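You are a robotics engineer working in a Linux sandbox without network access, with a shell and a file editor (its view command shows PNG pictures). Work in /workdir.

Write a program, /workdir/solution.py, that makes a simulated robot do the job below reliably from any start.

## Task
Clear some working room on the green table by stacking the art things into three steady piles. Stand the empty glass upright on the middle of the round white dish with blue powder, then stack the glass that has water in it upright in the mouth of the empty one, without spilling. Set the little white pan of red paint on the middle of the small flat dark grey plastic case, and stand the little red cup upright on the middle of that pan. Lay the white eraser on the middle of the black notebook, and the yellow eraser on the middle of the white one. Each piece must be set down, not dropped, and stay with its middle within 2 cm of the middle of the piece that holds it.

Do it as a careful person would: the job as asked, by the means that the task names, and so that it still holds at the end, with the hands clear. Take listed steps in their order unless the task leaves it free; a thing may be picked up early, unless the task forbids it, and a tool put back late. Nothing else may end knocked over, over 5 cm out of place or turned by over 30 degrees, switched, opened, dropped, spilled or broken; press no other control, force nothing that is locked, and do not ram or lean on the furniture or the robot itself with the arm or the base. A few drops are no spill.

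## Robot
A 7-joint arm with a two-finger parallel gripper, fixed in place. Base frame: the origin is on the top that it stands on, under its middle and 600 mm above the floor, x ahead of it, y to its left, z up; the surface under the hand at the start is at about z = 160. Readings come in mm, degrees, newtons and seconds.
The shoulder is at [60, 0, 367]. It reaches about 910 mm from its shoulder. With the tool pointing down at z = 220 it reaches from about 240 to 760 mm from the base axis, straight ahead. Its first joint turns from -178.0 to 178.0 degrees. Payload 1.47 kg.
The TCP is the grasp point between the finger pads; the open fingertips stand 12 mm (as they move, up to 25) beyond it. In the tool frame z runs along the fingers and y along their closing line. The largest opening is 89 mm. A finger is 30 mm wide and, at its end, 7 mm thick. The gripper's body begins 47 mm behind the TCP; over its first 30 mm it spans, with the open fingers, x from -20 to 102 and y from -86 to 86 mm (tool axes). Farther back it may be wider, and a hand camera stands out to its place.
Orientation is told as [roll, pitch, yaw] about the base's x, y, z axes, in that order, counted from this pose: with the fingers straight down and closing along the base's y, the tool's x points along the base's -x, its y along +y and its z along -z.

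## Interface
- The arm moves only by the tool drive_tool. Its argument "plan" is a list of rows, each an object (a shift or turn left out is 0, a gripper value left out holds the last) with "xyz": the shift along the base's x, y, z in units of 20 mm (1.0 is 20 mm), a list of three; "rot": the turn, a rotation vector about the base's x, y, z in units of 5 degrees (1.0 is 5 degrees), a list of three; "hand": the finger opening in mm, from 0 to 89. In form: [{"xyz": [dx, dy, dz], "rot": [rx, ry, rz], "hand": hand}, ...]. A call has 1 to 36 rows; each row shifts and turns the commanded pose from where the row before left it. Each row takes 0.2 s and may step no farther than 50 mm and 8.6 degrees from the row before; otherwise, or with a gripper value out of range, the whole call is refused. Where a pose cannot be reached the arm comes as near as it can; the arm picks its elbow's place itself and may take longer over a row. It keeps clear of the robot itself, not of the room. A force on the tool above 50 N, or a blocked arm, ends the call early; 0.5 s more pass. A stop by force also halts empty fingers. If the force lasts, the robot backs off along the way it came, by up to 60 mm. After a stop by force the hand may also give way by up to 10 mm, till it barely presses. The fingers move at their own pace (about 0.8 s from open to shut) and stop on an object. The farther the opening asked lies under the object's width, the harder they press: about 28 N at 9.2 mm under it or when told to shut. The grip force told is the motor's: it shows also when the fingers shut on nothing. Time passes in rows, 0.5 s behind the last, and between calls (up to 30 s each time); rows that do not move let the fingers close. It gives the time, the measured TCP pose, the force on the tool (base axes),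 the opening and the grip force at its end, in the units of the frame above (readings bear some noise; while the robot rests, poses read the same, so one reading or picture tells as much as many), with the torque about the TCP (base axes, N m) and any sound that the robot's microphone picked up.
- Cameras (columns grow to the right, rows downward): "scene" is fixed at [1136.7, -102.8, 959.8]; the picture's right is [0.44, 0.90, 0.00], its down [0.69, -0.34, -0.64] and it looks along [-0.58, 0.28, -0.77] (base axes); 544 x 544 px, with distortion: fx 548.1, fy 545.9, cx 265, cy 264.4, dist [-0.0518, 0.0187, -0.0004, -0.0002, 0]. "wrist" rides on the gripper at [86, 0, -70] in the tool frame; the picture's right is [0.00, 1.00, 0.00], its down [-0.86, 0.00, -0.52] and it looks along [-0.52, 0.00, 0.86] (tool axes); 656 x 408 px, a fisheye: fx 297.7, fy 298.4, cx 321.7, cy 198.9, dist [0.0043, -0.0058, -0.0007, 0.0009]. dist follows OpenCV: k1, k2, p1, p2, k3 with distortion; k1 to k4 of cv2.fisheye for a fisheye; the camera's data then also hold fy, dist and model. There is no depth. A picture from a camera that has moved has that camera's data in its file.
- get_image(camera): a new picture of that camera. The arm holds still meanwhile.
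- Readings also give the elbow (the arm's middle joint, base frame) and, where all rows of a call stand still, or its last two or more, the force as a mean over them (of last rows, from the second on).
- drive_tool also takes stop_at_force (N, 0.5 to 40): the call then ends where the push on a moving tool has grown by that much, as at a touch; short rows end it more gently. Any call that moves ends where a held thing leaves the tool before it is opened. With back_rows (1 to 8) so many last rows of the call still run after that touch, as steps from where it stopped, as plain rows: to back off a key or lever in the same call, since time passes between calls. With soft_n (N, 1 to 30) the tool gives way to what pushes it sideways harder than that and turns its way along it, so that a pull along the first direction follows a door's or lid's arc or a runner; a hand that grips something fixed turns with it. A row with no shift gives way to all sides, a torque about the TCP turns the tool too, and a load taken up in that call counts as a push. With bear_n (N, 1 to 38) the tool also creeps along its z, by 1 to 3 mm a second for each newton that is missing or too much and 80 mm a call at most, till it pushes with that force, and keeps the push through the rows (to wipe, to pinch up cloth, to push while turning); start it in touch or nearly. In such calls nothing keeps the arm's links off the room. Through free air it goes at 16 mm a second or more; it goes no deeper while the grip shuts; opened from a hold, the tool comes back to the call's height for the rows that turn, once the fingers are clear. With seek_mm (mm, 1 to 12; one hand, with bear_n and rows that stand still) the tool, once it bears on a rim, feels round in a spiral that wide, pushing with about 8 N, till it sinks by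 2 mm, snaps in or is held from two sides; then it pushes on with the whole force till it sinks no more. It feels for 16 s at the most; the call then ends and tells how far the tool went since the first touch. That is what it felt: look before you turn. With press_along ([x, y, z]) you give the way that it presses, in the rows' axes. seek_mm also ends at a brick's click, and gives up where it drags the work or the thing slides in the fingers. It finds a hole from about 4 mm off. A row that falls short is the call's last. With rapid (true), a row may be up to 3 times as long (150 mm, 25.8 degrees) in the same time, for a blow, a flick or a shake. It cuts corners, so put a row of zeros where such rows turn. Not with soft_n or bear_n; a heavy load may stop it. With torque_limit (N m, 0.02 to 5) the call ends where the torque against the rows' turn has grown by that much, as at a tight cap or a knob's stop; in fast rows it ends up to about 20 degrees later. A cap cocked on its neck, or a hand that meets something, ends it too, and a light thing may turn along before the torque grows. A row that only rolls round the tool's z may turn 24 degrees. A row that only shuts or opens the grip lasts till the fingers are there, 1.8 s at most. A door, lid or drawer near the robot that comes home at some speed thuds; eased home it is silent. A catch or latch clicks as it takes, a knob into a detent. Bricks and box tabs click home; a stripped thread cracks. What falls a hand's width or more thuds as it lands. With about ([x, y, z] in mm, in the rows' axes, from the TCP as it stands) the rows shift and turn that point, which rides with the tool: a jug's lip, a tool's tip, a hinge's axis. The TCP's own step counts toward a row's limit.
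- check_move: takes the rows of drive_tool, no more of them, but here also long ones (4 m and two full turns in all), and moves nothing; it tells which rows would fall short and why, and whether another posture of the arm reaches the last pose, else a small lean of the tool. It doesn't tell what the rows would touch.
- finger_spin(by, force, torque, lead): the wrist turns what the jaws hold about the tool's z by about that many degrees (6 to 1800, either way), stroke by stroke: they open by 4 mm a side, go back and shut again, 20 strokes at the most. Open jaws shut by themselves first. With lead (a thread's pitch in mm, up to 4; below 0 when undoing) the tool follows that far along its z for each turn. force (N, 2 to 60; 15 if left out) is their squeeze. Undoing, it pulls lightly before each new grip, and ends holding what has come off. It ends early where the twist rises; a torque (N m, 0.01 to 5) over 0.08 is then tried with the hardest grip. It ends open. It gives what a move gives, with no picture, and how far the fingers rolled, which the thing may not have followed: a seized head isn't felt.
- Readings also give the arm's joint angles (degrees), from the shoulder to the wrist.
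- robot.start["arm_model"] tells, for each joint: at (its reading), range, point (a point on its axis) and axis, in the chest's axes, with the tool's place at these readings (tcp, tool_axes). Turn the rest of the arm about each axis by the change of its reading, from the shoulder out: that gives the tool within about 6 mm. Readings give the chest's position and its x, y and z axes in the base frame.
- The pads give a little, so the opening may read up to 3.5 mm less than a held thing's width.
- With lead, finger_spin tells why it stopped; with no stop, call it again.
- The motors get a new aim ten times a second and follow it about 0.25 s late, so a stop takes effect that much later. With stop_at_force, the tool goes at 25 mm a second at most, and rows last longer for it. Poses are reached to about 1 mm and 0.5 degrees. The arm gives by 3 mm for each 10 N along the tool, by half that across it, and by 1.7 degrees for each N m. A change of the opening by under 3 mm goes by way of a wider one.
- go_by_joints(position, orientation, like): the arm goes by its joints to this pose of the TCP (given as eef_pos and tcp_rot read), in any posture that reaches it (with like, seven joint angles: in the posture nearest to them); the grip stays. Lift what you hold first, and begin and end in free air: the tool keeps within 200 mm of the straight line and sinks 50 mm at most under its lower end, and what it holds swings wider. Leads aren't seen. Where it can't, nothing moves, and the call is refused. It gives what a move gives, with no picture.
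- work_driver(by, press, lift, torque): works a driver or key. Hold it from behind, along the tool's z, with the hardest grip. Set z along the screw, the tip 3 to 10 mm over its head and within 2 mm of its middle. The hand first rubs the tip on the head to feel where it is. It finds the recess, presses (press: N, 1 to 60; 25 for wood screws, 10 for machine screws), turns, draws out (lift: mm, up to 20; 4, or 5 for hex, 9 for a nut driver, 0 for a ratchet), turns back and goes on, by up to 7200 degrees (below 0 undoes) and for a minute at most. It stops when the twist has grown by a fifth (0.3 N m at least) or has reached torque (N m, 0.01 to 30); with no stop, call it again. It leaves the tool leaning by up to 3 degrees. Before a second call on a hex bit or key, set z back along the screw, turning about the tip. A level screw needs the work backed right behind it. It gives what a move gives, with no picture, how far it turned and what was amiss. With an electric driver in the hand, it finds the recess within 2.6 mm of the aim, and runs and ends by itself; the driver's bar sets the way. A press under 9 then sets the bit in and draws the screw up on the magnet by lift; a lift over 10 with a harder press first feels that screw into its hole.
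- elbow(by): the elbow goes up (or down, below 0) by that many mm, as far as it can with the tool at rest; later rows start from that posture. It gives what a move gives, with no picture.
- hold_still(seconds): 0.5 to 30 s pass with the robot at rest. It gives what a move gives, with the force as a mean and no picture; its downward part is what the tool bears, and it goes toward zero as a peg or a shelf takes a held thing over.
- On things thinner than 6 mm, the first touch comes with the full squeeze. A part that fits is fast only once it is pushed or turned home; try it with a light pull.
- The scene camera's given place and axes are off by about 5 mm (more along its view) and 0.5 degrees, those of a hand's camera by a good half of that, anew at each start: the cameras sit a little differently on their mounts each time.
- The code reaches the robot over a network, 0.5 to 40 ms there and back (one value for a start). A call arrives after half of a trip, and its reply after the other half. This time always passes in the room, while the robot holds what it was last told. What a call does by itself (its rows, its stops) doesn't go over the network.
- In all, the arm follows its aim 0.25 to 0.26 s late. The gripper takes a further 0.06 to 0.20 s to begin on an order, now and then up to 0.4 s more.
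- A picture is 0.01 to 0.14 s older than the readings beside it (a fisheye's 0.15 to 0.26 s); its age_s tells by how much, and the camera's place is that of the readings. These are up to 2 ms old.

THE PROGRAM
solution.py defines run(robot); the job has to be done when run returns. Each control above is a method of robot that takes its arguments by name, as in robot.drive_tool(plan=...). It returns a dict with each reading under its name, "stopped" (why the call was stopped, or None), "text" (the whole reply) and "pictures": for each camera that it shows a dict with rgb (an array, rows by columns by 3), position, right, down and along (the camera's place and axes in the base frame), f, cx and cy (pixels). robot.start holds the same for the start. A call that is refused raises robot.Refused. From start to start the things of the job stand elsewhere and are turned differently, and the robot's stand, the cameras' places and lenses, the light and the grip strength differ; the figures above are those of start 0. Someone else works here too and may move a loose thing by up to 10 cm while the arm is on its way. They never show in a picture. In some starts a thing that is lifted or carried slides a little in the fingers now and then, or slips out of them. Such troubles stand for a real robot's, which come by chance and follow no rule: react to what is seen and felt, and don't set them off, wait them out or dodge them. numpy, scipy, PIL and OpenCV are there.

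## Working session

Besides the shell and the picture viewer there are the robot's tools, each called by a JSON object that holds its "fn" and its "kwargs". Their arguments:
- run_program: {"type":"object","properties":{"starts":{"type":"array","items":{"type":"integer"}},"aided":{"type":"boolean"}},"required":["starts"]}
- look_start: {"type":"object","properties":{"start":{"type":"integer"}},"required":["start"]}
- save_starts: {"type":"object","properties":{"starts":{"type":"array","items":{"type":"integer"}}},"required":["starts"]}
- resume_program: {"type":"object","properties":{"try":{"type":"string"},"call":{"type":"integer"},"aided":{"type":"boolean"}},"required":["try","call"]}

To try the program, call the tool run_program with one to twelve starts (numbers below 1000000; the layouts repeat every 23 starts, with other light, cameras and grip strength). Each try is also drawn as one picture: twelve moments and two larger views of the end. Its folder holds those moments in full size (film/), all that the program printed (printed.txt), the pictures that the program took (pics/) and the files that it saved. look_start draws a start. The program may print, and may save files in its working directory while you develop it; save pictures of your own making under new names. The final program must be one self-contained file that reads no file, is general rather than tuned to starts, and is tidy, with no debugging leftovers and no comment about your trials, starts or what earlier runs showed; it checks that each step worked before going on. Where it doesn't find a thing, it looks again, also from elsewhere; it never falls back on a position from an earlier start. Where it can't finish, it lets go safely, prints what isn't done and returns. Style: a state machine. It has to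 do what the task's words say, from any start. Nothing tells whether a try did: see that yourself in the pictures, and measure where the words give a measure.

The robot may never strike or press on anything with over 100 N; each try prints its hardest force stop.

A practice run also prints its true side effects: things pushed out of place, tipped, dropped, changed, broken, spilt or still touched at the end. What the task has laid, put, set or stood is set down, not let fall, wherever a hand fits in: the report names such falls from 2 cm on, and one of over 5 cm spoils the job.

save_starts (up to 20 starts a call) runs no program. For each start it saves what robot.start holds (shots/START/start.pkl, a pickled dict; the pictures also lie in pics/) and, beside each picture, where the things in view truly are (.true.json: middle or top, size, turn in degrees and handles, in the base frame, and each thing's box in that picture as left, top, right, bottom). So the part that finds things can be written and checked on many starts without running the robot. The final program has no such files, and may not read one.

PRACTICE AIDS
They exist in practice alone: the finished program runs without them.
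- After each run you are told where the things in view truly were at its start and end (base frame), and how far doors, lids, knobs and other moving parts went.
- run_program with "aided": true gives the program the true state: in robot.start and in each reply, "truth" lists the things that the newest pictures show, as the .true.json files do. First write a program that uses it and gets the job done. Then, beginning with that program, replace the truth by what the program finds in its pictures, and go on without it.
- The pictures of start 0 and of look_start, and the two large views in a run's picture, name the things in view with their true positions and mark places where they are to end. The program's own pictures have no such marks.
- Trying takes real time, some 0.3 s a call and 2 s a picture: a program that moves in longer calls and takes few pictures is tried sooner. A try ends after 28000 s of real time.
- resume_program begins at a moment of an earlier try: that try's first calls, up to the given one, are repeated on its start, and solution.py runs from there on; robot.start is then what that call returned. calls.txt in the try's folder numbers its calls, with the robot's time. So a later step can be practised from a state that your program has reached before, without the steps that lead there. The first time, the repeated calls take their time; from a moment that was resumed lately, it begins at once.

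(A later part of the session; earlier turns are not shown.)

```bash
cd /workdir && sed -n 920,1323p solution.py
```

```text
    RELEASE = auto()
    CHECK = auto()
    RECOVER = auto()
    PUT_BACK = auto()
    INSPECT = auto()
    PARK = auto()
    GIVE_UP = auto()
    DONE = auto()


class Job:
    """The state machine: each state is the method of its name and returns the next state."""

    TRIES = 7
    ALLOWED = 20.0
    TOUCH = 3.0
    SQUEEZE = 8.5
    # Newtons: more than the glass of water weighs, less than both glasses do.
    ONE_GLASS = 5.3
    # Places to survey from: distance from the shoulder, bearing from the table's middle, lean.
    NEAR_VIEWS = ((420, 22, 22), (420, 0, 22), (420, -22, 22))
    FAR_VIEWS = ((690, -20, 31), (690, 0, 31), (690, 20, 31))
    MORE_VIEWS = ((740, 10, 40), (740, -12, 40), (560, -10, 28), (560, 12, 28), (540, 36, 28), (350, 8, 22))
    # Shifts of the hand for further looks at one thing: ahead, aside, up.
    OTHER_LOOKS = ((0, 0, 0), (-45, 0, 45), (-70, 70, 100), (-70, -70, 100), (60, 0, 100))
    HIGH_LOOKS = ((0, 0, 110), (-30, 0, 130), (0, 0, 80))
    # Shifts from which a small piece, or a glass, in the fingers does not hide its holder.
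    LOOKS_PAST = [[(-back, 0, 0), (-back, 0, 40), (0, back, 0), (0, -back, 0), (-back, 0, 90)] for back in (55, 90)]
    # Where one attempt after another aims, round the measured middle of the empty glass's mouth.
    NEST_AIMS = ((0, 0), (0, 0), (2, 0), (-2, 0), (0, 2), (0, -2))

    def __init__(self, robot):
        self.robot = robot
        self.arm = Arm(robot)
        dish, case, notebook = Thing("dish", DISH), Thing("grey case", CASE), Thing("notebook", NOTEBOOK)
        self.empty = Thing("empty glass", GLASS, dish)
        self.full = Thing("glass of water", GLASS, self.empty)
        pan, white = Thing("paint pan", PAN, case), Thing("white eraser", WHITE_ERASER, notebook)
        self.pieces = [self.empty, self.full, pan, Thing("red cup", CUP, pan),
                       white, Thing("yellow eraser", YELLOW_ERASER, white)]
        self.table = Table([dish, case, notebook] + self.pieces)
        self.table_tint = self.mount_error = None
        self.glasses_told = False
        self.placed, self.homes, self.uninspected = set(), {}, self.pieces[1::2]
        self.setbacks = dict.fromkeys([None] + self.pieces, 0)
        self.setback = None
        self.piece = self.plan = self.grip = self.target = self.held_opening = None
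        self.refused = []
        self.nest_aims = cycle(self.NEST_AIMS)

    def run(self):
        state = State.SURVEY
        while state is not State.DONE:
            try:
                state = getattr(self, state.name.lower())()
            except (Setback, self.robot.Refused) as setback:
                print(f"{state.name}: {setback}")
                self.setback = setback
                self.setbacks[self.piece] += 1
                stuck = state is State.PARK or self.setbacks[self.piece] > self.TRIES + 3
                state = State.DONE if state is State.GIVE_UP else State.GIVE_UP if stuck else State.RECOVER
        for piece in self.pieces:
            if piece not in self.placed:
                print(f"Not done: the {piece.name} is not on the middle of the {piece.holder.name}.")
        if len(self.placed) == len(self.pieces):
            print("All three piles stand.")

    # States

    def survey(self):
        """Looks over the table from above, for all things whose place is not known."""
        if self.arm.aim is None:
            pictures = self.robot.start["pictures"].values()
            self.table.find_middle([View(picture, find_table_tint(picture)) for picture in pictures])
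            self.arm.unfold(self.lookout(420, 0, 22))
        self.arm.set_opening(WIDE_OPEN)
        pictures = [self.picture_from(*place) for place in self.NEAR_VIEWS + self.FAR_VIEWS]
        first = self.mount_error is None
        if first:
            self.table_tint = np.median([find_table_tint(picture) for picture in pictures], 0)
            self.mount_error = find_mount_error(pictures, self.table_tint)
        views = [self.view(picture) for picture in pictures]
        if first:
            self.table.find_height(views)
        if not self.table.locate(views):
            more = [self.view(self.picture_from(*place)) for place in self.MORE_VIEWS]
            views += more
            if not self.table.locate(more):
                self.table.locate(views)
        self.table.map_fixtures(views)
        return State.NEXT_STEP

    def next_step(self):
        for piece in self.pieces:
            if piece not in self.placed and piece.xy is not None and self.can_place(piece):
                if piece is not self.piece:
                    self.piece, self.refused = piece, []
                return State.TELL_GLASSES if piece.kind is GLASS and not self.glasses_told else State.APPROACH
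        self.piece = None
        return State.INSPECT if self.uninspected else State.PARK

    def tell_glasses(self):
        """Looks down into the glasses to see which of them holds the water."""
        tints = {self.full: WATER_TINT}
        for glass in (self.full, self.empty):
            if glass.xy is not None:
                view = self.hover_over(glass)
                tints[glass] = wateriness(view, glass.xy, glass.foot)
        if tints[self.empty] > tints[self.full]:
            self.empty.xy, self.full.xy = self.full.xy, self.empty.xy
        self.glasses_told = True
        return State.NEXT_STEP

    def approach(self):
        self.hover_over(self.piece)
        return State.TAKE

    def take(self):
        """Lowers the open fingers round the piece, shuts them and lifts it."""
        grip, piece = self.plan, self.piece
        self.travel(raised(grip.pose, HOVER))
        if abs(grip.opening - self.arm.opening) > 1:
            self.arm.set_opening(grip.opening)
        level_with_top = raised(grip.pose, piece.kind.size[2] - grip.drop + 32)
        if self.move(level_with_top, 20, self.TOUCH) or self.move(grip.pose, 8, self.TOUCH):
            short = self.arm.position[2] - grip.pose[2]
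            if short > 2.5:
                self.refused.append(grip)
                raise Setback(f"the fingers met something {short:.0f} mm short of the {piece.name}")
            grip.drop += short + 1
            self.move(raised(self.arm.aim, 1), 10)
        self.arm.set_opening(grip.width - self.SQUEEZE)
        if not grip.width - 5 < self.arm.opening < grip.width + 7:
            self.refused.append(grip)
            self.arm.set_opening(grip.opening)
            raise Setback(f"the fingers did not close on the {piece.name}")
        self.grip, self.held_opening = grip, self.arm.opening
        self.homes.setdefault(piece, (piece.xy, piece.foot, piece.yaw))
        self.move(raised(self.arm.aim, 30), 40)
        return State.CARRY

    def carry(self):
        """Brings the piece over its holder, until the holder is seen where it was expected."""
        piece, holder, places = self.piece, self.piece.holder, []
        for _ in range(5):
            self.aim_at(holder.xy, holder.seat, holder.yaw)
            places.append(holder.xy)
            looks = self.HIGH_LOOKS if holder.kind is NOTEBOOK else self.LOOKS_PAST[piece.kind is GLASS]
            view = self.find(holder, raised(self.target, 45), looks)
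            if holder.holder and distance(holder.xy, holder.holder.xy) > self.tolerance(holder) + 3:
                self.placed.discard(holder)
                raise Setback(f"the {holder.name} has left the middle of the {holder.holder.name}")
            if piece.kind is GLASS:
                self.measure_held_glass(view)
            before = min(places, key=lambda place: distance(place, holder.xy))
            if distance(before, holder.xy) < (2.5 if holder.kind is GLASS else max(5, holder.kind.size[1] / 16)):
                if holder.kind is GLASS:
                    # This slanting look only confirms the finer one from straight above.
                    holder.xy = before
                self.aim_at(holder.xy, holder.seat, holder.yaw)
                return State.NEST if holder.kind is GLASS else State.SET_DOWN
        raise Setback(f"the {holder.name} is seen at ever new places")

    def set_down(self):
        self.travel(raised(self.target, 30))
        if not -4.5 < self.lower_until_touch(self.target, 8) < 14:
            raise Setback(f"the {self.piece.name} did not meet the {self.piece.holder.name} at the right height")
        return State.RELEASE

    def nest(self):
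        """Centres the held glass's base over the other's mouth by eye and lets it slide in."""
        mouth, offsets = self.piece.holder, []
        middle = mouth.xy + next(self.nest_aims)
        self.travel(raised(self.target, NEST_DEPTH + 20))
        for _ in range(3):
            # Each move ends a little differently, so the base's offset from the aim is a mean over looks.
            offsets.append(self.measure_held_glass(self.look()) - self.arm.aim[:3])
            self.target = np.r_[np.r_[middle, mouth.seat] - np.mean(offsets, 0), self.arm.aim[3:]]
            self.move(raised(self.target, NEST_DEPTH + 5), 25)
        miss = self.lower_until_touch(self.target, 8)
        if 4.5 < miss < 12:
            self.arm.ease_down()
            mouth.xy = middle + self.arm.position[:2] - self.target[:2]
            miss = self.arm.position[2] - self.target[2]
        if abs(miss) > 4.5 and not self.wedged():
            raise Setback("the glass of water did not settle in the empty glass")
        return State.RELEASE

    def release(self):
        self.let_go(self.piece.holder.seat)
        return State.CHECK

    def check(self):
        """Looks whether the piece stands on the middle of its holder, and the holder is still under it."""
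        piece, holder = self.piece, self.piece.holder
        view = self.find(piece, self.arm.aim, self.HIGH_LOOKS if holder.kind is NOTEBOOK else ())
        # A smaller holder is hidden under the piece; the height of the touch has shown that it is there.
        if holder.kind in (DISH, NOTEBOOK):
            self.table.sight(holder, view, least=12)
        off = distance(piece.xy, holder.xy)
        if off > self.tolerance(piece) or abs(piece.foot - holder.seat) > 7:
            raise Setback(f"the {piece.name} is {off:.0f} mm off the middle of the {holder.name}")
        if holder.kind is GLASS and distance(piece.xy, holder.holder.xy) > self.ALLOWED:
            # Nested glasses may wedge, so they are not pulled apart to mend this.
            self.placed.discard(holder)
            self.setbacks[holder] = self.TRIES
        self.placed.add(piece)
        print(f"The {piece.name} is on the {holder.name}, {off:.0f} mm from its middle.")
        return State.NEXT_STEP

    def recover(self):
        """Gets clear of whatever happened, and chooses how to go on."""
        lost = getattr(self.setback, "lost", None)
        if self.arm.aim is not None and self.arm.aim[2] < self.clear_height():
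            self.move(raised(self.arm.aim, min(self.clear_height() - self.arm.aim[2], HOVER)), 40)
        if self.grip:
            return State.CARRY if self.can_place(self.piece) and not lost else State.PUT_BACK
        if lost:
            lost.xy, self.setback = None, None
            self.placed.discard(lost)
        return State.SURVEY if lost or not self.table.fixtures else State.NEXT_STEP

    def put_back(self):
        """Sets the held piece down where it was first taken."""
        xy, foot, yaw = self.homes[self.piece]
        self.aim_at(xy, foot, yaw)
        self.travel(raised(self.target, 40))
        self.lower_until_touch(self.target, 20)
        self.let_go(foot)
        return State.RECOVER

    def inspect(self):
        """Looks at a pile once more; a top piece that has moved is checked from near."""
        piece = self.uninspected.pop()
        if piece not in self.placed:
            return State.NEXT_STEP
        reach = np.clip(distance(piece.xy, SHOULDER) - 40, 380, 740)
        view = self.view(self.picture_from(reach, bearing(piece.xy) - self.table.middle, 30))
        if search([view], piece.kind, piece.foot, piece.xy, 10):
            return State.NEXT_STEP
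        self.placed.discard(piece)
        self.piece = piece
        self.hover_over(piece)
        return State.CHECK

    def park(self):
        self.travel(self.lookout(420, 0, 22))
        return State.DONE

    def give_up(self):
        """Lowers whatever is still held until it rests on something, and lets go."""
        if self.grip:
            self.lower_until_touch(raised(self.arm.aim, self.table.z - self.piece.foot), 10)
            self.let_go(self.piece.foot)
        return State.DONE

    # Judging

    def tolerance(self, piece):
        """How far off its holder's middle a piece may stay: little at first, more once the tries run out."""
        if self.setbacks[piece] >= self.TRIES - 1 or piece.holder.kind is GLASS:
            return self.ALLOWED - 4
        return min(0.3 * piece.holder.kind.size[1], 12)

    def can_place(self, piece):
        holder = piece.holder
        ready = holder.xy is not None and (holder in self.placed or not holder.holder)
        return ready and self.setbacks[piece] < self.TRIES

    # Looking

    def lookout(self, reach, turn, lean):
        heading = self.table.middle + turn
        return make_pose(SHOULDER[:2] + reach * unit(heading), self.table.z + 310, heading, lean)

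    def picture(self):
        return self.robot.get_image(camera="wrist")["pictures"]["wrist"]

    def picture_from(self, reach, turn, lean):
        self.travel(self.lookout(reach, turn, lean))
        return self.picture()

    def view(self, picture):
        return View(picture, self.table_tint, self.arm.opening, self.mount_error)

    def look(self):
        view = self.view(self.picture())
        if self.grip and self.piece.kind is not GLASS:
            view.hide(self.grip.load_points(self.arm.pose[None])[0])
        return view

    def find(self, thing, pose, better=()):
        """Looks for a thing from a pose, or a better one, then from round about; gives the view that shows it."""
        # Fingers that lean back bring the camera low, where it would see a thing too much from the side.
        steeper = [(0, 0, -by * pose[4]) for by in (3, 2, 1) if pose[4] < -5]
        first = [shift for shift in (*better, *steeper) if self.roomy(shifted(pose, *shift))][:1]
        for shift in first + list(self.OTHER_LOOKS):
            place = shifted(pose, *shift)
            if any(shift) and not self.roomy(place):
                continue
            self.travel(place)
            view = self.look()
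            if self.table.sight(thing, view):
                return view
        raise Setback(f"the {thing.name} is not to be seen", thing)

    def hover_over(self, piece):
        """Follows a piece until it is seen lying still under the fingers; keeps the grip as the plan."""
        self.choose_grip(piece, self.table.clutter)
        places = []
        for _ in range(6):
            places.append(piece.xy)
            view = self.find(piece, raised(self.plan.pose, HOVER))
            self.choose_grip(piece, self.table.clutter_near(piece, view))
            if any(distance(place, piece.xy) < 6 for place in places):
                return view
        raise Setback(f"the {piece.name} is seen at ever new places")

    def measure_held_glass(self, view):
        """Where the held glass's base is, from its rim and its water; notes how it sits in the fingers."""
        glass, grip, pose = self.piece, self.grip, self.arm.pose
        rim = measure_rim(view, np.r_[glass.xy - grip.slant, glass.top])
        if rim is None:
            return np.r_[glass.xy, glass.foot]
        base = rim - UP * GLASS.size[2]
        # Straight over the pile, the powder's blue would be taken for the water's.
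        if glass is self.full and distance(glass.xy, self.empty.xy) > GLASS.size[0]:
            water = fit_circle(view, base + UP * WATER_DEPTH, WATER_RADIUS, water_edge, 4)
            if water and abs(water[1] - WATER_RADIUS) < 0.6:
                grip.slant = (water[0] - rim)[:2] * GLASS.size[2] / (GLASS.size[2] - WATER_DEPTH)
        base[:2] += grip.slant
        grip.ahead, grip.drop = (base - pose[:3])[:2] @ unit(pose[3]), pose[2] - base[2]
        return base

    # Moving

    def clear_height(self):
        """A height of the TCP at which the fingers and their load are over what they worked on."""
        if self.grip:
            return max(self.grip.pose[2], self.piece.holder.top + self.grip.drop) + 25
        return self.plan.pose[2] + HOVER if self.plan else 0

    def roomy(self, pose):
        arm, obstacles = Posture(pose[None]), self.table.obstacles(self.piece if self.grip else None)
        free = room(pose[None], self.arm.opening, self.grip, obstacles)
        return bool(arm.feasible & (arm.shakiness == 0) & (free > 10))

    def choose_grip(self, piece, clutter):
        self.plan = plan_grip(piece, self.table.obstacles(piece) + [clutter], self.arm.aim, self.refused)
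        if self.plan is None:
            raise Setback(f"the {piece.name} is out of reach")
        if self.plan.opening < self.arm.opening - 5:
            self.arm.set_opening(self.plan.opening)

    def aim_at(self, xy, foot, yaw):
        self.target, cost = plan_placing(self.grip, xy, foot, yaw, self.table.obstacles(self.piece), self.arm.aim)
        if np.isinf(cost):
            raise Setback(f"the {self.piece.holder.name} is out of reach", self.piece.holder)

    def travel(self, goal):
        obstacles = self.table.obstacles(self.piece if self.grip else None)
        route = plan_route(self.arm.aim, goal, self.arm.opening, self.grip, obstacles)
        if route is None:
            raise Setback("there is no way for the arm")
        for pose in route:
            self.move(pose, 150 if not self.grip else 70 if self.piece.kind is GLASS else 100)

    def move(self, goal, speed, touch=None):
        """One straight move that watches the held piece; tells whether it ended at a touch."""
        stopped = self.arm.move(goal, speed, touch)
        if self.grip:
            piece, pose = self.piece, self.arm.pose
            piece.xy = pose[:2] + self.grip.ahead * unit(pose[3])
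            piece.foot, piece.yaw = pose[2] - self.grip.drop, pose[3] + self.grip.turn
            if self.arm.opening < self.held_opening - 4:
                self.grip, self.refused = None, []
                piece.foot = self.table.height_under(piece, piece.xy)
                raise Setback(f"the {piece.name} slipped out of the fingers")
        if stopped and touch is None:
            raise Setback(f"the move was cut short: {stopped}")
        return bool(stopped)

    def lower_until_touch(self, pose, beyond):
        """Sinks gently to a pose or a little beyond; tells how far over the pose the hand came to rest."""
        self.move(raised(pose, -beyond), 7, self.TOUCH)
        return self.arm.position[2] - pose[2]

    def wedged(self):
        """Lifts the held glass a little; if the other comes along, sets both down again and tells so."""
        rest = self.arm.aim
        self.move(raised(rest, 6), 10)
        if self.arm.weigh() < self.ONE_GLASS:
            return False
        self.lower_until_touch(rest, 2)
        return True

    def let_go(self, foot):
        self.arm.set_opening(release_opening(self.grip))
        self.grip, self.piece.foot = None, foot
        self.move(raised(self.arm.aim, HOVER), 50)


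def run(robot):
    Job(robot).run()
```

{"fn": "run_program", "kwargs": {"starts": [1035,1037,1038,1039,1040,1041,1042,1043,1044,1045,1046,1047], "aided": false}}

```text
start 1035: the program ran to its end; ended at 319 s after 138 calls; force stops 0; side effects: none; picture: runs/036_start1035/film.png
truly, at the start (base frame, mm): spare glass middle [699.0, 276.0, 206.0], turned -2.0 degrees; chalk powder dish middle [855.0, 246.0, 165.0], turned -170.0 degrees; water glass middle [916.0, 50.0, 206.0], turned -99.0 degrees; watercolour pan middle [409.0, 100.0, 166.0], turned -66.0 degrees; chalk case middle [588.0, 264.0, 165.0], turned -91.0 degrees; mixing cup middle [440.0, 224.0, 170.0], turned -125.0 degrees; sleeved eraser middle [706.0, 200.0, 166.0], turned 180.0 degrees; notebook middle [475.0, 430.0, 167.0], turned 3.0 degrees; soft art eraser middle [453.0, 281.0, 166.0], turned 180.0 degrees; light box power button middle [445.0, -95.0, 182.0], slid to -0.0 (shut 0.0, open 2.0); electric pencil sharpener plug middle [450.0, -5.0, 175.0], turned 180.0 degrees; spray bottle trigger middle [142.0, -246.0, 225.0], turned to -0.0 degrees (shut 0.0, open 20.0); electric pencil sharpener cord middle [545.0, 34.0, 168.0]
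truly, at the end (base frame, mm): spare glass middle [855.0, 244.0, 215.0], turned -8.0 degrees; chalk powder dish middle [855.0, 246.0, 165.0], turned -170.0 degrees; water glass middle [855.0, 244.0, 288.0], turned -86.0 degrees; watercolour pan middle [589.0, 262.0, 178.0], turned 90.0 degrees; chalk case middle [588.0, 264.0, 165.0], turned -91.0 degrees; mixing cup middle [592.0, 263.0, 193.0], turned -85.0 degrees; sleeved eraser middle [479.0, 431.0, 179.0], turned -87.0 degrees; notebook middle [475.0, 430.0, 167.0], turned 3.0 degrees; soft art eraser middle [478.0, 430.0, 191.0], turned -87.0 degrees; electric pencil sharpener plug middle [450.0, -5.0, 175.0], turned 180.0 degrees; electric pencil sharpener cord middle [545.0, 34.0, 168.0]; light box power button middle [445.0, -95.0, 182.0], slid to -0.0 (shut 0.0, open 2.0); electric pencil sharpener middle [700.0, 5.0, 216.0], turned 180.0 degrees; chalk case lid middle [588.0, 264.0, 171.0], turned to -0.0 degrees (shut 0.0, open 140.0); shavings drawer middle [700.0, 27.0, 186.0], turned 180.0 degrees
truly, parts that move: light box power button slides from 0 (shut) to 2 (open) mm: -0 at the start, -0 to -0 on the way, -0 at the end; spray bottle trigger turns from 0 (shut) to 20 (open) degrees: -0 at the start, -0 to -0 on the way, -0 at the end; chalk case lid turns from 0 (shut) to 140 (open) degrees: -0 at the start, -0 to -0 on the way, -0 at the end
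The empty glass is on the dish, 0 mm from its middle.
The glass of water is on the empty glass, 0 mm from its middle.
The paint pan is on the grey case, 2 mm from its middle.
TAKE: the fingers did not close on the red cup
The red cup is on the paint pan, 1 mm from its middle.
The white eraser is on the notebook, 1 mm from its middle.
The yellow eraser is on the white eraser, 1 mm from its middle.
All three piles stand.

start 1037: the program ran to its end; ended at 289 s after 123 calls; force stops 0; side effects: none; picture: runs/036_start1037/film.png
truly, at the start (base frame, mm): spare glass middle [778.0, -297.0, 206.0], turned 148.0 degrees; chalk powder dish middle [688.0, -392.0, 165.0], turned -97.0 degrees; water glass middle [839.0, -426.0, 206.0], turned 146.0 degrees; watercolour pan middle [443.0, -175.0, 166.0], turned -179.0 degrees; chalk case middle [485.0, -269.0, 165.0], turned 40.0 degrees; mixing cup middle [573.0, -219.0, 170.0], turned 135.0 degrees; sleeved eraser middle [549.0, -291.0, 166.0], turned 135.0 degrees; notebook middle [677.0, -6.0, 167.0], turned 119.0 degrees; soft art eraser middle [533.0, -95.0, 166.0], turned 135.0 degrees; electric pencil sharpener plug middle [350.0, -286.0, 175.0], turned 135.0 degrees; chalk case lid middle [485.0, -269.0, 171.0], turned to -0.0 degrees (shut 0.0, open 140.0); light box power button middle [283.0, -346.0, 182.0], slid to -0.0 (shut 0.0, open 2.0); electric pencil sharpener cord middle [445.0, -326.0, 168.0]
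truly, at the end (base frame, mm): spare glass middle [692.0, -390.0, 215.0], turned 123.0 degrees; chalk powder dish middle [688.0, -392.0, 165.0], turned -97.0 degrees; water glass middle [692.0, -390.0, 288.0], turned 153.0 degrees; watercolour pan middle [485.0, -269.0, 178.0], turned -138.0 degrees; chalk case middle [485.0, -269.0, 165.0], turned 40.0 degrees; mixing cup middle [485.0, -269.0, 193.0], turned -135.0 degrees; sleeved eraser middle [675.0, -2.0, 179.0], turned -151.0 degrees; notebook middle [677.0, -6.0, 167.0], turned 119.0 degrees; soft art eraser middle [675.0, -3.0, 191.0], turned -150.0 degrees; chalk case lid middle [485.0, -269.0, 171.0], turned to -0.0 degrees (shut 0.0, open 140.0); electric pencil sharpener plug middle [350.0, -286.0, 175.0], turned 135.0 degrees; electric pencil sharpener cord middle [445.0, -326.0, 168.0]; light box power button middle [283.0, -346.0, 182.0], slid to -0.0 (shut 0.0, open 2.0); electric pencil sharpener middle [534.0, -456.0, 216.0], turned 135.0 degrees; shavings drawer middle [550.0, -440.0, 186.0], turned 135.0 degrees
truly, parts that move: chalk case lid turns from 0 (shut) to 140 (open) degrees: -0 at the start, -0 to -0 on the way, -0 at the end; light box power button slides from 0 (shut) to 2 (open) mm: -0 at the start, -0 to -0 on the way, -0 at the end
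The empty glass is on the dish, 1 mm from its middle.
The glass of water is on the empty glass, 3 mm from its middle.
The paint pan is on the grey case, 1 mm from its middle.
The red cup is on the paint pan, 4 mm from its middle.
The white eraser is on the notebook, 2 mm from its middle.
The yellow eraser is on the white eraser, 0 mm from its middle.
All three piles stand.

start 1038: the program ran to its end; ended at 312 s after 130 calls; force stops 0; side effects: none; picture: runs/036_start1038/film.png
truly, at the start (base frame, mm): spare glass middle [806.0, 337.0, 206.0], turned 32.0 degrees; chalk powder dish middle [728.0, 202.0, 165.0], turned -115.0 degrees; water glass middle [853.0, 45.0, 206.0], turned -147.0 degrees; watercolour pan middle [421.0, 175.0, 166.0], turned -66.0 degrees; chalk case middle [580.0, 281.0, 165.0], turned 105.0 degrees; mixing cup middle [446.0, 276.0, 170.0], turned 56.0 degrees; sleeved eraser middle [574.0, 159.0, 166.0], turned 180.0 degrees; notebook middle [494.0, 460.0, 167.0], turned -28.0 degrees; soft art eraser middle [421.0, 109.0, 166.0], turned 180.0 degrees; light box power button middle [445.0, -45.0, 182.0], slid to -0.0 (shut 0.0, open 2.0); light box middle [610.0, -185.0, 171.0], turned 180.0 degrees; electric pencil sharpener plug middle [450.0, 45.0, 175.0], turned 180.0 degrees; spray bottle trigger middle [142.0, -196.0, 225.0], turned to -0.0 degrees (shut 0.0, open 20.0)
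truly, at the end (base frame, mm): spare glass middle [730.0, 203.0, 215.0], turned 4.0 degrees; chalk powder dish middle [728.0, 202.0, 165.0], turned -115.0 degrees; water glass middle [730.0, 203.0, 288.0], turned -134.0 degrees; watercolour pan middle [579.0, 282.0, 178.0], turned -75.0 degrees; chalk case middle [580.0, 281.0, 165.0], turned 105.0 degrees; mixing cup middle [579.0, 285.0, 193.0], turned 104.0 degrees; sleeved eraser middle [499.0, 458.0, 179.0], turned 63.0 degrees; notebook middle [494.0, 460.0, 167.0], turned -28.0 degrees; soft art eraser middle [502.0, 456.0, 191.0], turned -134.0 degrees; electric pencil sharpener plug middle [450.0, 45.0, 175.0], turned 180.0 degrees; electric pencil sharpener cord middle [545.0, 86.0, 171.0]; chalk case lid middle [580.0, 281.0, 171.0], turned to -0.0 degrees (shut 0.0, open 140.0); light box power button middle [445.0, -45.0, 182.0], slid to -0.0 (shut 0.0, open 2.0); electric pencil sharpener middle [700.0, 55.0, 216.0], turned 180.0 degrees; shavings drawer middle [700.0, 77.0, 186.0], turned 180.0 degrees
truly, parts that move: light box power button slides from 0 (shut) to 2 (open) mm: -0 at the start, -0 to -0 on the way, -0 at the end; spray bottle trigger turns from 0 (shut) to 20 (open) degrees: -0 at the start, -0 to -0 on the way, -0 at the end; chalk case lid turns from 0 (shut) to 140 (open) degrees: -0 at the start, -0 to -0 on the way, -0 at the end
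The empty glass is on the dish, 1 mm from its middle.
The glass of water is on the empty glass, 0 mm from its middle.
The paint pan is on the grey case, 0 mm from its middle.
The red cup is on the paint pan, 2 mm from its middle.
The white eraser is on the notebook, 3 mm from its middle.
The yellow eraser is on the white eraser, 3 mm from its middle.
All three piles stand.

start 1039: the program ran to its end; ended at 301 s after 129 calls; force stops 0; side effects: none; picture: runs/036_start1039/film.png
truly, at the start (base frame, mm): spare glass middle [639.0, 261.0, 206.0], turned 115.0 degrees; chalk powder dish middle [806.0, 322.0, 165.0], turned -138.0 degrees; water glass middle [862.0, 69.0, 206.0], turned -173.0 degrees; watercolour pan middle [392.0, 294.0, 166.0], turned -94.0 degrees; chalk case middle [534.0, 313.0, 165.0], turned -128.0 degrees; mixing cup middle [458.0, 209.0, 170.0], turned -179.0 degrees; sleeved eraser middle [619.0, 159.0, 166.0], turned -180.0 degrees; notebook middle [471.0, 519.0, 167.0], turned 52.0 degrees; soft art eraser middle [400.0, 144.0, 166.0], turned -180.0 degrees; light box power button middle [445.0, -45.0, 182.0], slid to -0.0 (shut 0.0, open 2.0); electric pencil sharpener plug middle [450.0, 45.0, 175.0], turned -180.0 degrees; light box middle [610.0, -185.0, 171.0], turned -180.0 degrees; spray bottle trigger middle [143.0, -196.0, 225.0], turned to -0.0 degrees (shut 0.0, open 20.0); electric pencil sharpener cord middle [545.0, 84.0, 168.0]; electric pencil sharpener middle [700.0, 55.0, 216.0], turned -180.0 degrees
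truly, at the end (base frame, mm): spare glass middle [806.0, 324.0, 215.0], turned 114.0 degrees; chalk powder dish middle [806.0, 322.0, 165.0], turned -138.0 degrees; water glass middle [806.0, 323.0, 289.0], turned -155.0 degrees; watercolour pan middle [535.0, 315.0, 178.0], turned -129.0 degrees; chalk case middle [534.0, 313.0, 165.0], turned -128.0 degrees; mixing cup middle [536.0, 317.0, 193.0], turned -125.0 degrees; sleeved eraser middle [473.0, 522.0, 179.0], turned 142.0 degrees; notebook middle [471.0, 519.0, 167.0], turned 52.0 degrees; soft art eraser middle [473.0, 520.0, 191.0], turned -39.0 degrees; electric pencil sharpener plug middle [450.0, 45.0, 175.0], turned -180.0 degrees; electric pencil sharpener cord middle [545.0, 84.0, 168.0]; chalk case lid middle [534.0, 313.0, 171.0], turned to -0.0 degrees (shut 0.0, open 140.0); light box power button middle [445.0, -45.0, 182.0], slid to -0.0 (shut 0.0, open 2.0); electric pencil sharpener middle [700.0, 55.0, 216.0], turned -180.0 degrees; shavings drawer middle [700.0, 78.0, 186.0], turned 180.0 degrees
truly, parts that move: light box power button slides from 0 (shut) to 2 (open) mm: -0 at the start, -0 to -0 on the way, -0 at the end; spray bottle trigger turns from 0 (shut) to 20 (open) degrees: -0 at the start, -0 to -0 on the way, -0 at the end; chalk case lid turns from 0 (shut) to 140 (open) degrees: -0 at the start, -0 to -0 on the way, -0 at the end
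The empty glass is on the dish, 1 mm from its middle.
The glass of water is on the empty glass, 1 mm from its middle.
The paint pan is on the grey case, 2 mm from its middle.
The red cup is on the paint pan, 2 mm from its middle.
The white eraser is on the notebook, 1 mm from its middle.
The yellow eraser is on the white eraser, 2 mm from its middle.
All three piles stand.

start 1040: the program ran to its end; ended at 308 s after 128 calls; force stops 0; side effects: none; picture: runs/036_start1040/film.png
truly, at the start (base frame, mm): spare glass middle [680.0, 360.0, 206.0], turned 180.0 degrees; chalk powder dish middle [818.0, 243.0, 165.0], turned -40.0 degrees; water glass middle [931.0, 12.0, 206.0], turned -114.0 degrees; watercolour pan middle [393.0, 167.0, 166.0], turned -29.0 degrees; chalk case middle [638.0, 273.0, 165.0], turned 121.0 degrees; mixing cup middle [538.0, 300.0, 170.0], turned 101.0 degrees; sleeved eraser middle [640.0, 149.0, 166.0], turned 180.0 degrees; notebook middle [460.0, 463.0, 167.0], turned 113.0 degrees; soft art eraser middle [388.0, 250.0, 166.0], turned 180.0 degrees; light box power button middle [445.0, -45.0, 182.0], slid to -0.0 (shut 0.0, open 2.0); spray bottle trigger middle [142.0, -196.0, 225.0], turned to -0.0 degrees (shut 0.0, open 20.0); electric pencil sharpener plug middle [450.0, 45.0, 175.0], turned 180.0 degrees
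truly, at the end (base frame, mm): spare glass middle [819.0, 245.0, 215.0], turned 168.0 degrees; chalk powder dish middle [818.0, 243.0, 165.0], turned -40.0 degrees; water glass middle [819.0, 245.0, 288.0], turned -98.0 degrees; watercolour pan middle [639.0, 272.0, 178.0], turned -57.0 degrees; chalk case middle [638.0, 273.0, 165.0], turned 121.0 degrees; mixing cup middle [640.0, 271.0, 193.0], turned -58.0 degrees; sleeved eraser middle [458.0, 464.0, 179.0], turned -157.0 degrees; notebook middle [460.0, 463.0, 167.0], turned 113.0 degrees; soft art eraser middle [457.0, 464.0, 191.0], turned -156.0 degrees; electric pencil sharpener plug middle [450.0, 45.0, 175.0], turned 180.0 degrees; electric pencil sharpener cord middle [545.0, 84.0, 168.0]; light box power button middle [445.0, -45.0, 182.0], slid to -0.0 (shut 0.0, open 2.0); electric pencil sharpener middle [700.0, 55.0, 216.0], turned 180.0 degrees; chalk case lid middle [638.0, 273.0, 171.0], turned to -0.0 degrees (shut 0.0, open 140.0); shavings drawer middle [700.0, 77.0, 186.0], turned 180.0 degrees
truly, parts that move: light box power button slides from 0 (shut) to 2 (open) mm: -0 at the start, -0 to -0 on the way, -0 at the end; spray bottle trigger turns from 0 (shut) to 20 (open) degrees: -0 at the start, -0 to -0 on the way, -0 at the end; chalk case lid turns from 0 (shut) to 140 (open) degrees: -0 at the start, -0 to -0 on the way, -0 at the end
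The empty glass is on the dish, 1 mm from its middle.
The glass of water is on the empty glass, 1 mm from its middle.
The paint pan is on the grey case, 1 mm from its middle.
The red cup is on the paint pan, 0 mm from its middle.
The white eraser is on the notebook, 2 mm from its middle.
The yellow eraser is on the white eraser, 1 mm from its middle.
All three piles stand.

start 1041: the program ran to its end; ended at 318 s after 137 calls; force stops 0; side effects: none; picture: runs/036_start1041/film.png
truly, at the start (base frame, mm): spare glass middle [655.0, 319.0, 206.0], turned 12.0 degrees; chalk powder dish middle [844.0, 355.0, 165.0], turned -160.0 degrees; water glass middle [894.0, 15.0, 206.0], turned 58.0 degrees; watercolour pan middle [391.0, 293.0, 166.0], turned -139.0 degrees; chalk case middle [564.0, 285.0, 165.0], turned 126.0 degrees; mixing cup middle [471.0, 185.0, 170.0], turned -97.0 degrees; sleeved eraser middle [589.0, 224.0, 166.0], turned 180.0 degrees; notebook middle [514.0, 526.0, 167.0], turned -99.0 degrees; soft art eraser middle [459.0, 318.0, 166.0], turned 180.0 degrees; light box power button middle [445.0, -45.0, 182.0], slid to -0.0 (shut 0.0, open 2.0); spray bottle trigger middle [142.0, -196.0, 225.0], turned to -0.0 degrees (shut 0.0, open 20.0); electric pencil sharpener plug middle [450.0, 45.0, 175.0], turned 180.0 degrees; light box middle [610.0, -185.0, 171.0], turned 180.0 degrees; electric pencil sharpener cord middle [545.0, 84.0, 168.0]; glue cap middle [260.0, -70.0, 76.0], turned 180.0 degrees
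truly, at the end (base frame, mm): spare glass middle [845.0, 356.0, 215.0], turned 9.0 degrees; chalk powder dish middle [844.0, 355.0, 165.0], turned -160.0 degrees; water glass middle [845.0, 356.0, 289.0], turned 82.0 degrees; watercolour pan middle [565.0, 286.0, 178.0], turned -54.0 degrees; chalk case middle [564.0, 285.0, 165.0], turned 126.0 degrees; mixing cup middle [567.0, 287.0, 193.0], turned 125.0 degrees; sleeved eraser middle [513.0, 525.0, 179.0], turned 171.0 degrees; notebook middle [514.0, 526.0, 167.0], turned -99.0 degrees; soft art eraser middle [512.0, 526.0, 191.0], turned 171.0 degrees; electric pencil sharpener plug middle [450.0, 45.0, 175.0], turned 180.0 degrees; electric pencil sharpener cord middle [545.0, 84.0, 168.0]; light box power button middle [445.0, -45.0, 182.0], slid to -0.0 (shut 0.0, open 2.0); chalk case lid middle [564.0, 285.0, 171.0], turned to -0.0 degrees (shut 0.0, open 140.0); electric pencil sharpener middle [700.0, 55.0, 216.0], turned 180.0 degrees; shavings drawer middle [700.0, 77.0, 186.0], turned 180.0 degrees
truly, parts that move: light box power button slides from 0 (shut) to 2 (open) mm: -0 at the start, -0 to -0 on the way, -0 at the end; spray bottle trigger turns from 0 (shut) to 20 (open) degrees: -0 at the start, -0 to -0 on the way, -0 at the end; chalk case lid turns from 0 (shut) to 140 (open) degrees: -0 at the start, -0 to -0 on the way, -0 at the end
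The empty glass is on the dish, 1 mm from its middle.
The glass of water is on the empty glass, 0 mm from its middle.
TAKE: the fingers did not close on the paint pan
The paint pan is on the grey case, 1 mm from its middle.
The red cup is on the paint pan, 3 mm from its middle.
The white eraser is on the notebook, 0 mm from its middle.
The yellow eraser is on the white eraser, 0 mm from its middle.
All three piles stand.

start 1042: the program ran to its end; ended at 317 s after 132 calls; force stops 0; side effects: none; picture: runs/036_start1042/film.png
truly, at the start (base frame, mm): spare glass middle [680.0, 310.0, 206.0], turned 180.0 degrees; chalk powder dish middle [740.0, 170.0, 165.0], turned 180.0 degrees; water glass middle [907.0, 110.0, 206.0], turned 172.0 degrees; watercolour pan middle [391.0, 75.0, 166.0], turned -165.0 degrees; chalk case middle [568.0, 272.0, 165.0], turned 138.0 degrees; mixing cup middle [497.0, 309.0, 170.0], turned -79.0 degrees; sleeved eraser middle [530.0, 184.0, 166.0], turned 180.0 degrees; notebook middle [692.0, 451.0, 167.0], turned -88.0 degrees; soft art eraser middle [538.0, 114.0, 166.0], turned 180.0 degrees; electric pencil sharpener plug middle [450.0, -5.0, 175.0], turned 180.0 degrees; chalk case lid middle [568.0, 272.0, 171.0], turned to -0.0 degrees (shut 0.0, open 140.0); electric pencil sharpener cord middle [545.0, 34.0, 168.0]
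truly, at the end (base frame, mm): spare glass middle [740.0, 170.0, 215.0], turned 168.0 degrees; chalk powder dish middle [740.0, 170.0, 165.0], turned 180.0 degrees; water glass middle [740.0, 170.0, 289.0], turned 179.0 degrees; watercolour pan middle [568.0, 273.0, 178.0], turned -42.0 degrees; chalk case middle [568.0, 272.0, 165.0], turned 138.0 degrees; mixing cup middle [568.0, 272.0, 193.0], turned 133.0 degrees; sleeved eraser middle [694.0, 448.0, 179.0], turned -177.0 degrees; notebook middle [692.0, 451.0, 167.0], turned -88.0 degrees; soft art eraser middle [696.0, 450.0, 191.0], turned 3.0 degrees; electric pencil sharpener plug middle [450.0, -5.0, 175.0], turned 180.0 degrees; electric pencil sharpener cord middle [545.0, 34.0, 168.0]; chalk case lid middle [568.0, 272.0, 171.0], turned to -0.0 degrees (shut 0.0, open 140.0); electric pencil sharpener middle [700.0, 5.0, 216.0], turned 180.0 degrees; light box power button middle [445.0, -95.0, 182.0], slid to -0.0 (shut 0.0, open 2.0); shavings drawer middle [700.0, 27.0, 186.0], turned 180.0 degrees
truly, parts that move: chalk case lid turns from 0 (shut) to 140 (open) degrees: -0 at the start, -0 to -0 on the way, -0 at the end; light box power button slides from 0 (shut) to 2 (open) mm: -0 at the start, -0 to -0 on the way, -0 at the end
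The empty glass is on the dish, 0 mm from its middle.
The glass of water is on the empty glass, 0 mm from its middle.
The paint pan is on the grey case, 1 mm from its middle.
The red cup is on the paint pan, 2 mm from its middle.
The white eraser is on the notebook, 1 mm from its middle.
The yellow eraser is on the white eraser, 2 mm from its middle.
All three piles stand.

start 1043: the program ran to its end; ended at 299 s after 126 calls; force stops 0; side effects: none; picture: runs/036_start1043/film.png
truly, at the start (base frame, mm): spare glass middle [680.0, 360.0, 206.0], turned 180.0 degrees; chalk powder dish middle [799.0, 253.0, 165.0], turned -73.0 degrees; water glass middle [944.0, 46.0, 206.0], turned -80.0 degrees; watercolour pan middle [465.0, 262.0, 166.0], turned 99.0 degrees; chalk case middle [598.0, 345.0, 165.0], turned 51.0 degrees; mixing cup middle [519.0, 179.0, 170.0], turned -114.0 degrees; sleeved eraser middle [652.0, 175.0, 166.0], turned 180.0 degrees; notebook middle [487.0, 495.0, 167.0], turned -102.0 degrees; soft art eraser middle [649.0, 238.0, 166.0], turned 180.0 degrees; chalk case lid middle [598.0, 345.0, 171.0], turned to -0.0 degrees (shut 0.0, open 140.0)
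truly, at the end (base frame, mm): spare glass middle [800.0, 255.0, 215.0], turned 169.0 degrees; chalk powder dish middle [799.0, 253.0, 165.0], turned -73.0 degrees; water glass middle [800.0, 254.0, 289.0], turned -64.0 degrees; watercolour pan middle [598.0, 344.0, 178.0], turned 51.0 degrees; chalk case middle [598.0, 345.0, 165.0], turned 51.0 degrees; mixing cup middle [599.0, 345.0, 193.0], turned -129.0 degrees; sleeved eraser middle [487.0, 495.0, 179.0], turned 168.0 degrees; notebook middle [487.0, 495.0, 167.0], turned -102.0 degrees; soft art eraser middle [488.0, 496.0, 191.0], turned -12.0 degrees; electric pencil sharpener plug middle [450.0, 45.0, 175.0], turned 180.0 degrees; electric pencil sharpener cord middle [545.0, 84.0, 168.0]; light box power button middle [445.0, -45.0, 182.0], slid to -0.0 (shut 0.0, open 2.0); electric pencil sharpener middle [700.0, 55.0, 216.0], turned 180.0 degrees; chalk case lid middle [598.0, 345.0, 171.0], turned to -0.0 degrees (shut 0.0, open 140.0); shavings drawer middle [700.0, 77.0, 186.0], turned 180.0 degrees
truly, parts that move: chalk case lid turns from 0 (shut) to 140 (open) degrees: -0 at the start, -0 to -0 on the way, -0 at the end; light box power button slides from 0 (shut) to 2 (open) mm: -0 at the start, -0 to -0 on the way, -0 at the end
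The empty glass is on the dish, 1 mm from its middle.
The glass of water is on the empty glass, 0 mm from its middle.
The paint pan is on the grey case, 1 mm from its middle.
The red cup is on the paint pan, 1 mm from its middle.
The white eraser is on the notebook, 2 mm from its middle.
The yellow eraser is on the white eraser, 2 mm from its middle.
All three piles stand.

start 1044: the program ran to its end; ended at 290 s after 125 calls; force stops 0; side effects: none; picture: runs/036_start1044/film.png
truly, at the start (base frame, mm): spare glass middle [711.0, 324.0, 206.0], turned -53.0 degrees; chalk powder dish middle [845.0, 325.0, 165.0], turned 81.0 degrees; water glass middle [931.0, 136.0, 206.0], turned -179.0 degrees; watercolour pan middle [443.0, 187.0, 166.0], turned 121.0 degrees; chalk case middle [591.0, 324.0, 165.0], turned 159.0 degrees; mixing cup middle [390.0, 120.0, 170.0], turned 82.0 degrees; sleeved eraser middle [671.0, 212.0, 166.0], turned 180.0 degrees; notebook middle [446.0, 503.0, 167.0], turned -177.0 degrees; soft art eraser middle [393.0, 247.0, 166.0], turned 180.0 degrees; electric pencil sharpener plug middle [450.0, 45.0, 175.0], turned 180.0 degrees; light box power button middle [445.0, -45.0, 182.0], slid to -0.0 (shut 0.0, open 2.0); electric pencil sharpener cord middle [545.0, 84.0, 168.0]; electric pencil sharpener middle [700.0, 55.0, 216.0], turned 180.0 degrees; spray bottle trigger middle [142.0, -196.0, 225.0], turned to -0.0 degrees (shut 0.0, open 20.0)
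truly, at the end (base frame, mm): spare glass middle [847.0, 325.0, 215.0], turned -57.0 degrees; chalk powder dish middle [845.0, 325.0, 165.0], turned 81.0 degrees; water glass middle [847.0, 325.0, 288.0], turned -165.0 degrees; watercolour pan middle [593.0, 323.0, 178.0], turned 159.0 degrees; chalk case middle [591.0, 324.0, 165.0], turned 159.0 degrees; mixing cup middle [596.0, 322.0, 193.0], turned -23.0 degrees; sleeved eraser middle [444.0, 503.0, 179.0], turned -88.0 degrees; notebook middle [446.0, 503.0, 167.0], turned -177.0 degrees; soft art eraser middle [446.0, 501.0, 191.0], turned -87.0 degrees; electric pencil sharpener plug middle [450.0, 45.0, 175.0], turned 180.0 degrees; electric pencil sharpener cord middle [545.0, 84.0, 168.0]; light box power button middle [445.0, -45.0, 182.0], slid to -0.0 (shut 0.0, open 2.0); electric pencil sharpener middle [700.0, 55.0, 216.0], turned 180.0 degrees; chalk case lid middle [591.0, 324.0, 171.0], turned to -0.0 degrees (shut 0.0, open 140.0); shavings drawer middle [700.0, 77.0, 186.0], turned 180.0 degrees
truly, parts that move: light box power button slides from 0 (shut) to 2 (open) mm: -0 at the start, -0 to -0 on the way, -0 at the end; spray bottle trigger turns from 0 (shut) to 20 (open) degrees: -0 at the start, -0 to -0 on the way, -0 at the end; chalk case lid turns from 0 (shut) to 140 (open) degrees: -0 at the start, -0 to -0 on the way, -0 at the end
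The empty glass is on the dish, 1 mm from its middle.
The glass of water is on the empty glass, 0 mm from its middle.
The paint pan is on the grey case, 2 mm from its middle.
The red cup is on the paint pan, 1 mm from its middle.
The white eraser is on the notebook, 1 mm from its middle.
The yellow eraser is on the white eraser, 2 mm from its middle.
All three piles stand.

start 1045: the program ran to its end; ended at 299 s after 128 calls; force stops 0; side effects: none; picture: runs/036_start1045/film.png
truly, at the start (base frame, mm): spare glass middle [680.0, 360.0, 206.0], turned 180.0 degrees; chalk powder dish middle [815.0, 266.0, 165.0], turned -65.0 degrees; water glass middle [889.0, -90.0, 206.0], turned 124.0 degrees; watercolour pan middle [420.0, 281.0, 166.0], turned 155.0 degrees; chalk case middle [533.0, 155.0, 165.0], turned 42.0 degrees; mixing cup middle [624.0, 266.0, 170.0], turned -148.0 degrees; sleeved eraser middle [685.0, 180.0, 166.0], turned 180.0 degrees; notebook middle [495.0, 440.0, 167.0], turned -90.0 degrees; soft art eraser middle [442.0, 331.0, 166.0], turned 180.0 degrees; light box power button middle [445.0, -45.0, 182.0], slid to -0.0 (shut 0.0, open 2.0); electric pencil sharpener plug middle [450.0, 45.0, 175.0], turned 180.0 degrees; electric pencil sharpener cord middle [545.0, 84.0, 168.0]; spray bottle trigger middle [142.0, -196.0, 225.0], turned to -0.0 degrees (shut 0.0, open 20.0); chalk case lid middle [533.0, 155.0, 171.0], turned to -0.0 degrees (shut 0.0, open 140.0); light box middle [610.0, -185.0, 171.0], turned 180.0 degrees; electric pencil sharpener middle [700.0, 55.0, 216.0], turned 180.0 degrees
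truly, at the end (base frame, mm): spare glass middle [814.0, 268.0, 215.0], turned 170.0 degrees; chalk powder dish middle [815.0, 266.0, 165.0], turned -65.0 degrees; water glass middle [814.0, 268.0, 288.0], turned 150.0 degrees; watercolour pan middle [534.0, 155.0, 178.0], turned -138.0 degrees; chalk case middle [533.0, 155.0, 165.0], turned 42.0 degrees; mixing cup middle [537.0, 157.0, 193.0], turned -136.0 degrees; sleeved eraser middle [495.0, 440.0, 179.0], turned -180.0 degrees; notebook middle [495.0, 440.0, 167.0], turned -90.0 degrees; soft art eraser middle [495.0, 439.0, 191.0], turned 180.0 degrees; electric pencil sharpener plug middle [450.0, 45.0, 175.0], turned 180.0 degrees; chalk case lid middle [533.0, 155.0, 171.0], turned to -0.0 degrees (shut 0.0, open 140.0); electric pencil sharpener cord middle [545.0, 84.0, 168.0]; light box power button middle [445.0, -45.0, 182.0], slid to -0.0 (shut 0.0, open 2.0); electric pencil sharpener middle [700.0, 55.0, 216.0], turned 180.0 degrees; shavings drawer middle [700.0, 77.0, 186.0], turned 180.0 degrees
truly, parts that move: light box power button slides from 0 (shut) to 2 (open) mm: -0 at the start, -0 to -0 on the way, -0 at the end; spray bottle trigger turns from 0 (shut) to 20 (open) degrees: -0 at the start, -0 to -0 on the way, -0 at the end; chalk case lid turns from 0 (shut) to 140 (open) degrees: -0 at the start, -0 to -0 on the way, -0 at the end
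The empty glass is on the dish, 1 mm from its middle.
The glass of water is on the empty glass, 0 mm from its middle.
The paint pan is on the grey case, 2 mm from its middle.
The red cup is on the paint pan, 1 mm from its middle.
The white eraser is on the notebook, 1 mm from its middle.
The yellow eraser is on the white eraser, 1 mm from its middle.
All three piles stand.

start 1046: the program ran to its end; ended at 316 s after 132 calls; force stops 0; side effects: none; picture: runs/036_start1046/film.png
truly, at the start (base frame, mm): spare glass middle [829.0, 336.0, 206.0], turned 179.0 degrees; chalk powder dish middle [672.0, 310.0, 165.0], turned 175.0 degrees; water glass middle [873.0, 139.0, 206.0], turned -155.0 degrees; watercolour pan middle [386.0, 237.0, 166.0], turned -108.0 degrees; chalk case middle [561.0, 296.0, 165.0], turned 0.0 degrees; mixing cup middle [404.0, 128.0, 170.0], turned -154.0 degrees; sleeved eraser middle [539.0, 199.0, 166.0], turned 180.0 degrees; notebook middle [495.0, 440.0, 167.0], turned -90.0 degrees; soft art eraser middle [640.0, 157.0, 166.0], turned 180.0 degrees; electric pencil sharpener plug middle [450.0, 45.0, 175.0], turned 180.0 degrees; light box power button middle [445.0, -45.0, 182.0], slid to -0.0 (shut 0.0, open 2.0); electric pencil sharpener cord middle [545.0, 84.0, 168.0]; electric pencil sharpener middle [700.0, 55.0, 216.0], turned 180.0 degrees; chalk case lid middle [561.0, 296.0, 171.0], turned to -0.0 degrees (shut 0.0, open 140.0); shavings drawer middle [700.0, 77.0, 186.0], turned 180.0 degrees; spray bottle trigger middle [142.0, -196.0, 225.0], turned to -0.0 degrees (shut 0.0, open 20.0)
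truly, at the end (base frame, mm): spare glass middle [675.0, 311.0, 215.0], turned -178.0 degrees; chalk powder dish middle [672.0, 310.0, 165.0], turned 175.0 degrees; water glass middle [675.0, 311.0, 288.0], turned -128.0 degrees; watercolour pan middle [561.0, 294.0, 178.0], turned 3.0 degrees; chalk case middle [561.0, 296.0, 165.0], turned 0.0 degrees; mixing cup middle [560.0, 294.0, 193.0], turned 2.0 degrees; sleeved eraser middle [494.0, 439.0, 179.0], turned -180.0 degrees; notebook middle [495.0, 440.0, 167.0], turned -90.0 degrees; soft art eraser middle [494.0, 437.0, 191.0], turned 165.0 degrees; electric pencil sharpener plug middle [450.0, 45.0, 175.0], turned 180.0 degrees; electric pencil sharpener cord middle [545.0, 84.0, 168.0]; chalk case lid middle [561.0, 296.0, 171.0], turned to -0.0 degrees (shut 0.0, open 140.0); light box power button middle [445.0, -45.0, 182.0], slid to -0.0 (shut 0.0, open 2.0); electric pencil sharpener middle [700.0, 55.0, 216.0], turned 180.0 degrees; shavings drawer middle [700.0, 77.0, 186.0], turned 180.0 degrees
truly, parts that move: light box power button slides from 0 (shut) to 2 (open) mm: -0 at the start, -0 to -0 on the way, -0 at the end; chalk case lid turns from 0 (shut) to 140 (open) degrees: -0 at the start, -0 to -0 on the way, -0 at the end; spray bottle trigger turns from 0 (shut) to 20 (open) degrees: -0 at the start, -0 to -0 on the way, -0 at the end
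The empty glass is on the dish, 0 mm from its middle.
The glass of water is on the empty glass, 0 mm from its middle.
The paint pan is on the grey case, 1 mm from its middle.
The red cup is on the paint pan, 1 mm from its middle.
The white eraser is on the notebook, 1 mm from its middle.
The yellow eraser is on the white eraser, 1 mm from its middle.
All three piles stand.

start 1047: the program ran to its end; ended at 313 s after 131 calls; force stops 0; side effects: none; picture: runs/036_start1047/film.png
truly, at the start (base frame, mm): spare glass middle [851.0, -397.0, 206.0], turned 46.0 degrees; chalk powder dish middle [742.0, -308.0, 165.0], turned -58.0 degrees; water glass middle [708.0, -531.0, 206.0], turned -81.0 degrees; watercolour pan middle [583.0, -275.0, 166.0], turned 172.0 degrees; chalk case middle [594.0, -170.0, 165.0], turned 135.0 degrees; mixing cup middle [610.0, -371.0, 170.0], turned -118.0 degrees; sleeved eraser middle [642.0, -238.0, 166.0], turned 135.0 degrees; notebook middle [687.0, 13.0, 167.0], turned -179.0 degrees; soft art eraser middle [399.0, -190.0, 166.0], turned 135.0 degrees
truly, at the end (base frame, mm): spare glass middle [742.0, -310.0, 215.0], turned 49.0 degrees; chalk powder dish middle [743.0, -308.0, 165.0], turned -58.0 degrees; water glass middle [742.0, -310.0, 288.0], turned -56.0 degrees; watercolour pan middle [593.0, -171.0, 178.0], turned 135.0 degrees; chalk case middle [594.0, -170.0, 165.0], turned 135.0 degrees; mixing cup middle [594.0, -173.0, 193.0], turned 134.0 degrees; sleeved eraser middle [684.0, 8.0, 179.0], turned -89.0 degrees; notebook middle [687.0, 13.0, 167.0], turned -179.0 degrees; soft art eraser middle [684.0, 6.0, 191.0], turned -90.0 degrees; electric pencil sharpener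 plug middle [350.0, -286.0, 175.0], turned 135.0 degrees; chalk case lid middle [594.0, -170.0, 171.0], turned to -0.0 degrees (shut 0.0, open 140.0); electric pencil sharpener cord middle [445.0, -326.0, 168.0]; light box power button middle [283.0, -346.0, 182.0], slid to -0.0 (shut 0.0, open 2.0); electric pencil sharpener middle [534.0, -456.0, 216.0], turned 135.0 degrees; shavings drawer middle [550.0, -440.0, 186.0], turned 135.0 degrees
truly, parts that move: chalk case lid turns from 0 (shut) to 140 (open) degrees: -0 at the start, -0 to -0 on the way, -0 at the end; light box power button slides from 0 (shut) to 2 (open) mm: -0 at the start, -0 to -0 on the way, -0 at the end
The empty glass is on the dish, 1 mm from its middle.
The glass of water is on the empty glass, 0 mm from its middle.
The paint pan is on the grey case, 1 mm from its middle.
The red cup is on the paint pan, 1 mm from its middle.
The white eraser is on the notebook, 4 mm from its middle.
The yellow eraser is on the white eraser, 3 mm from its middle.
All three piles stand.
```

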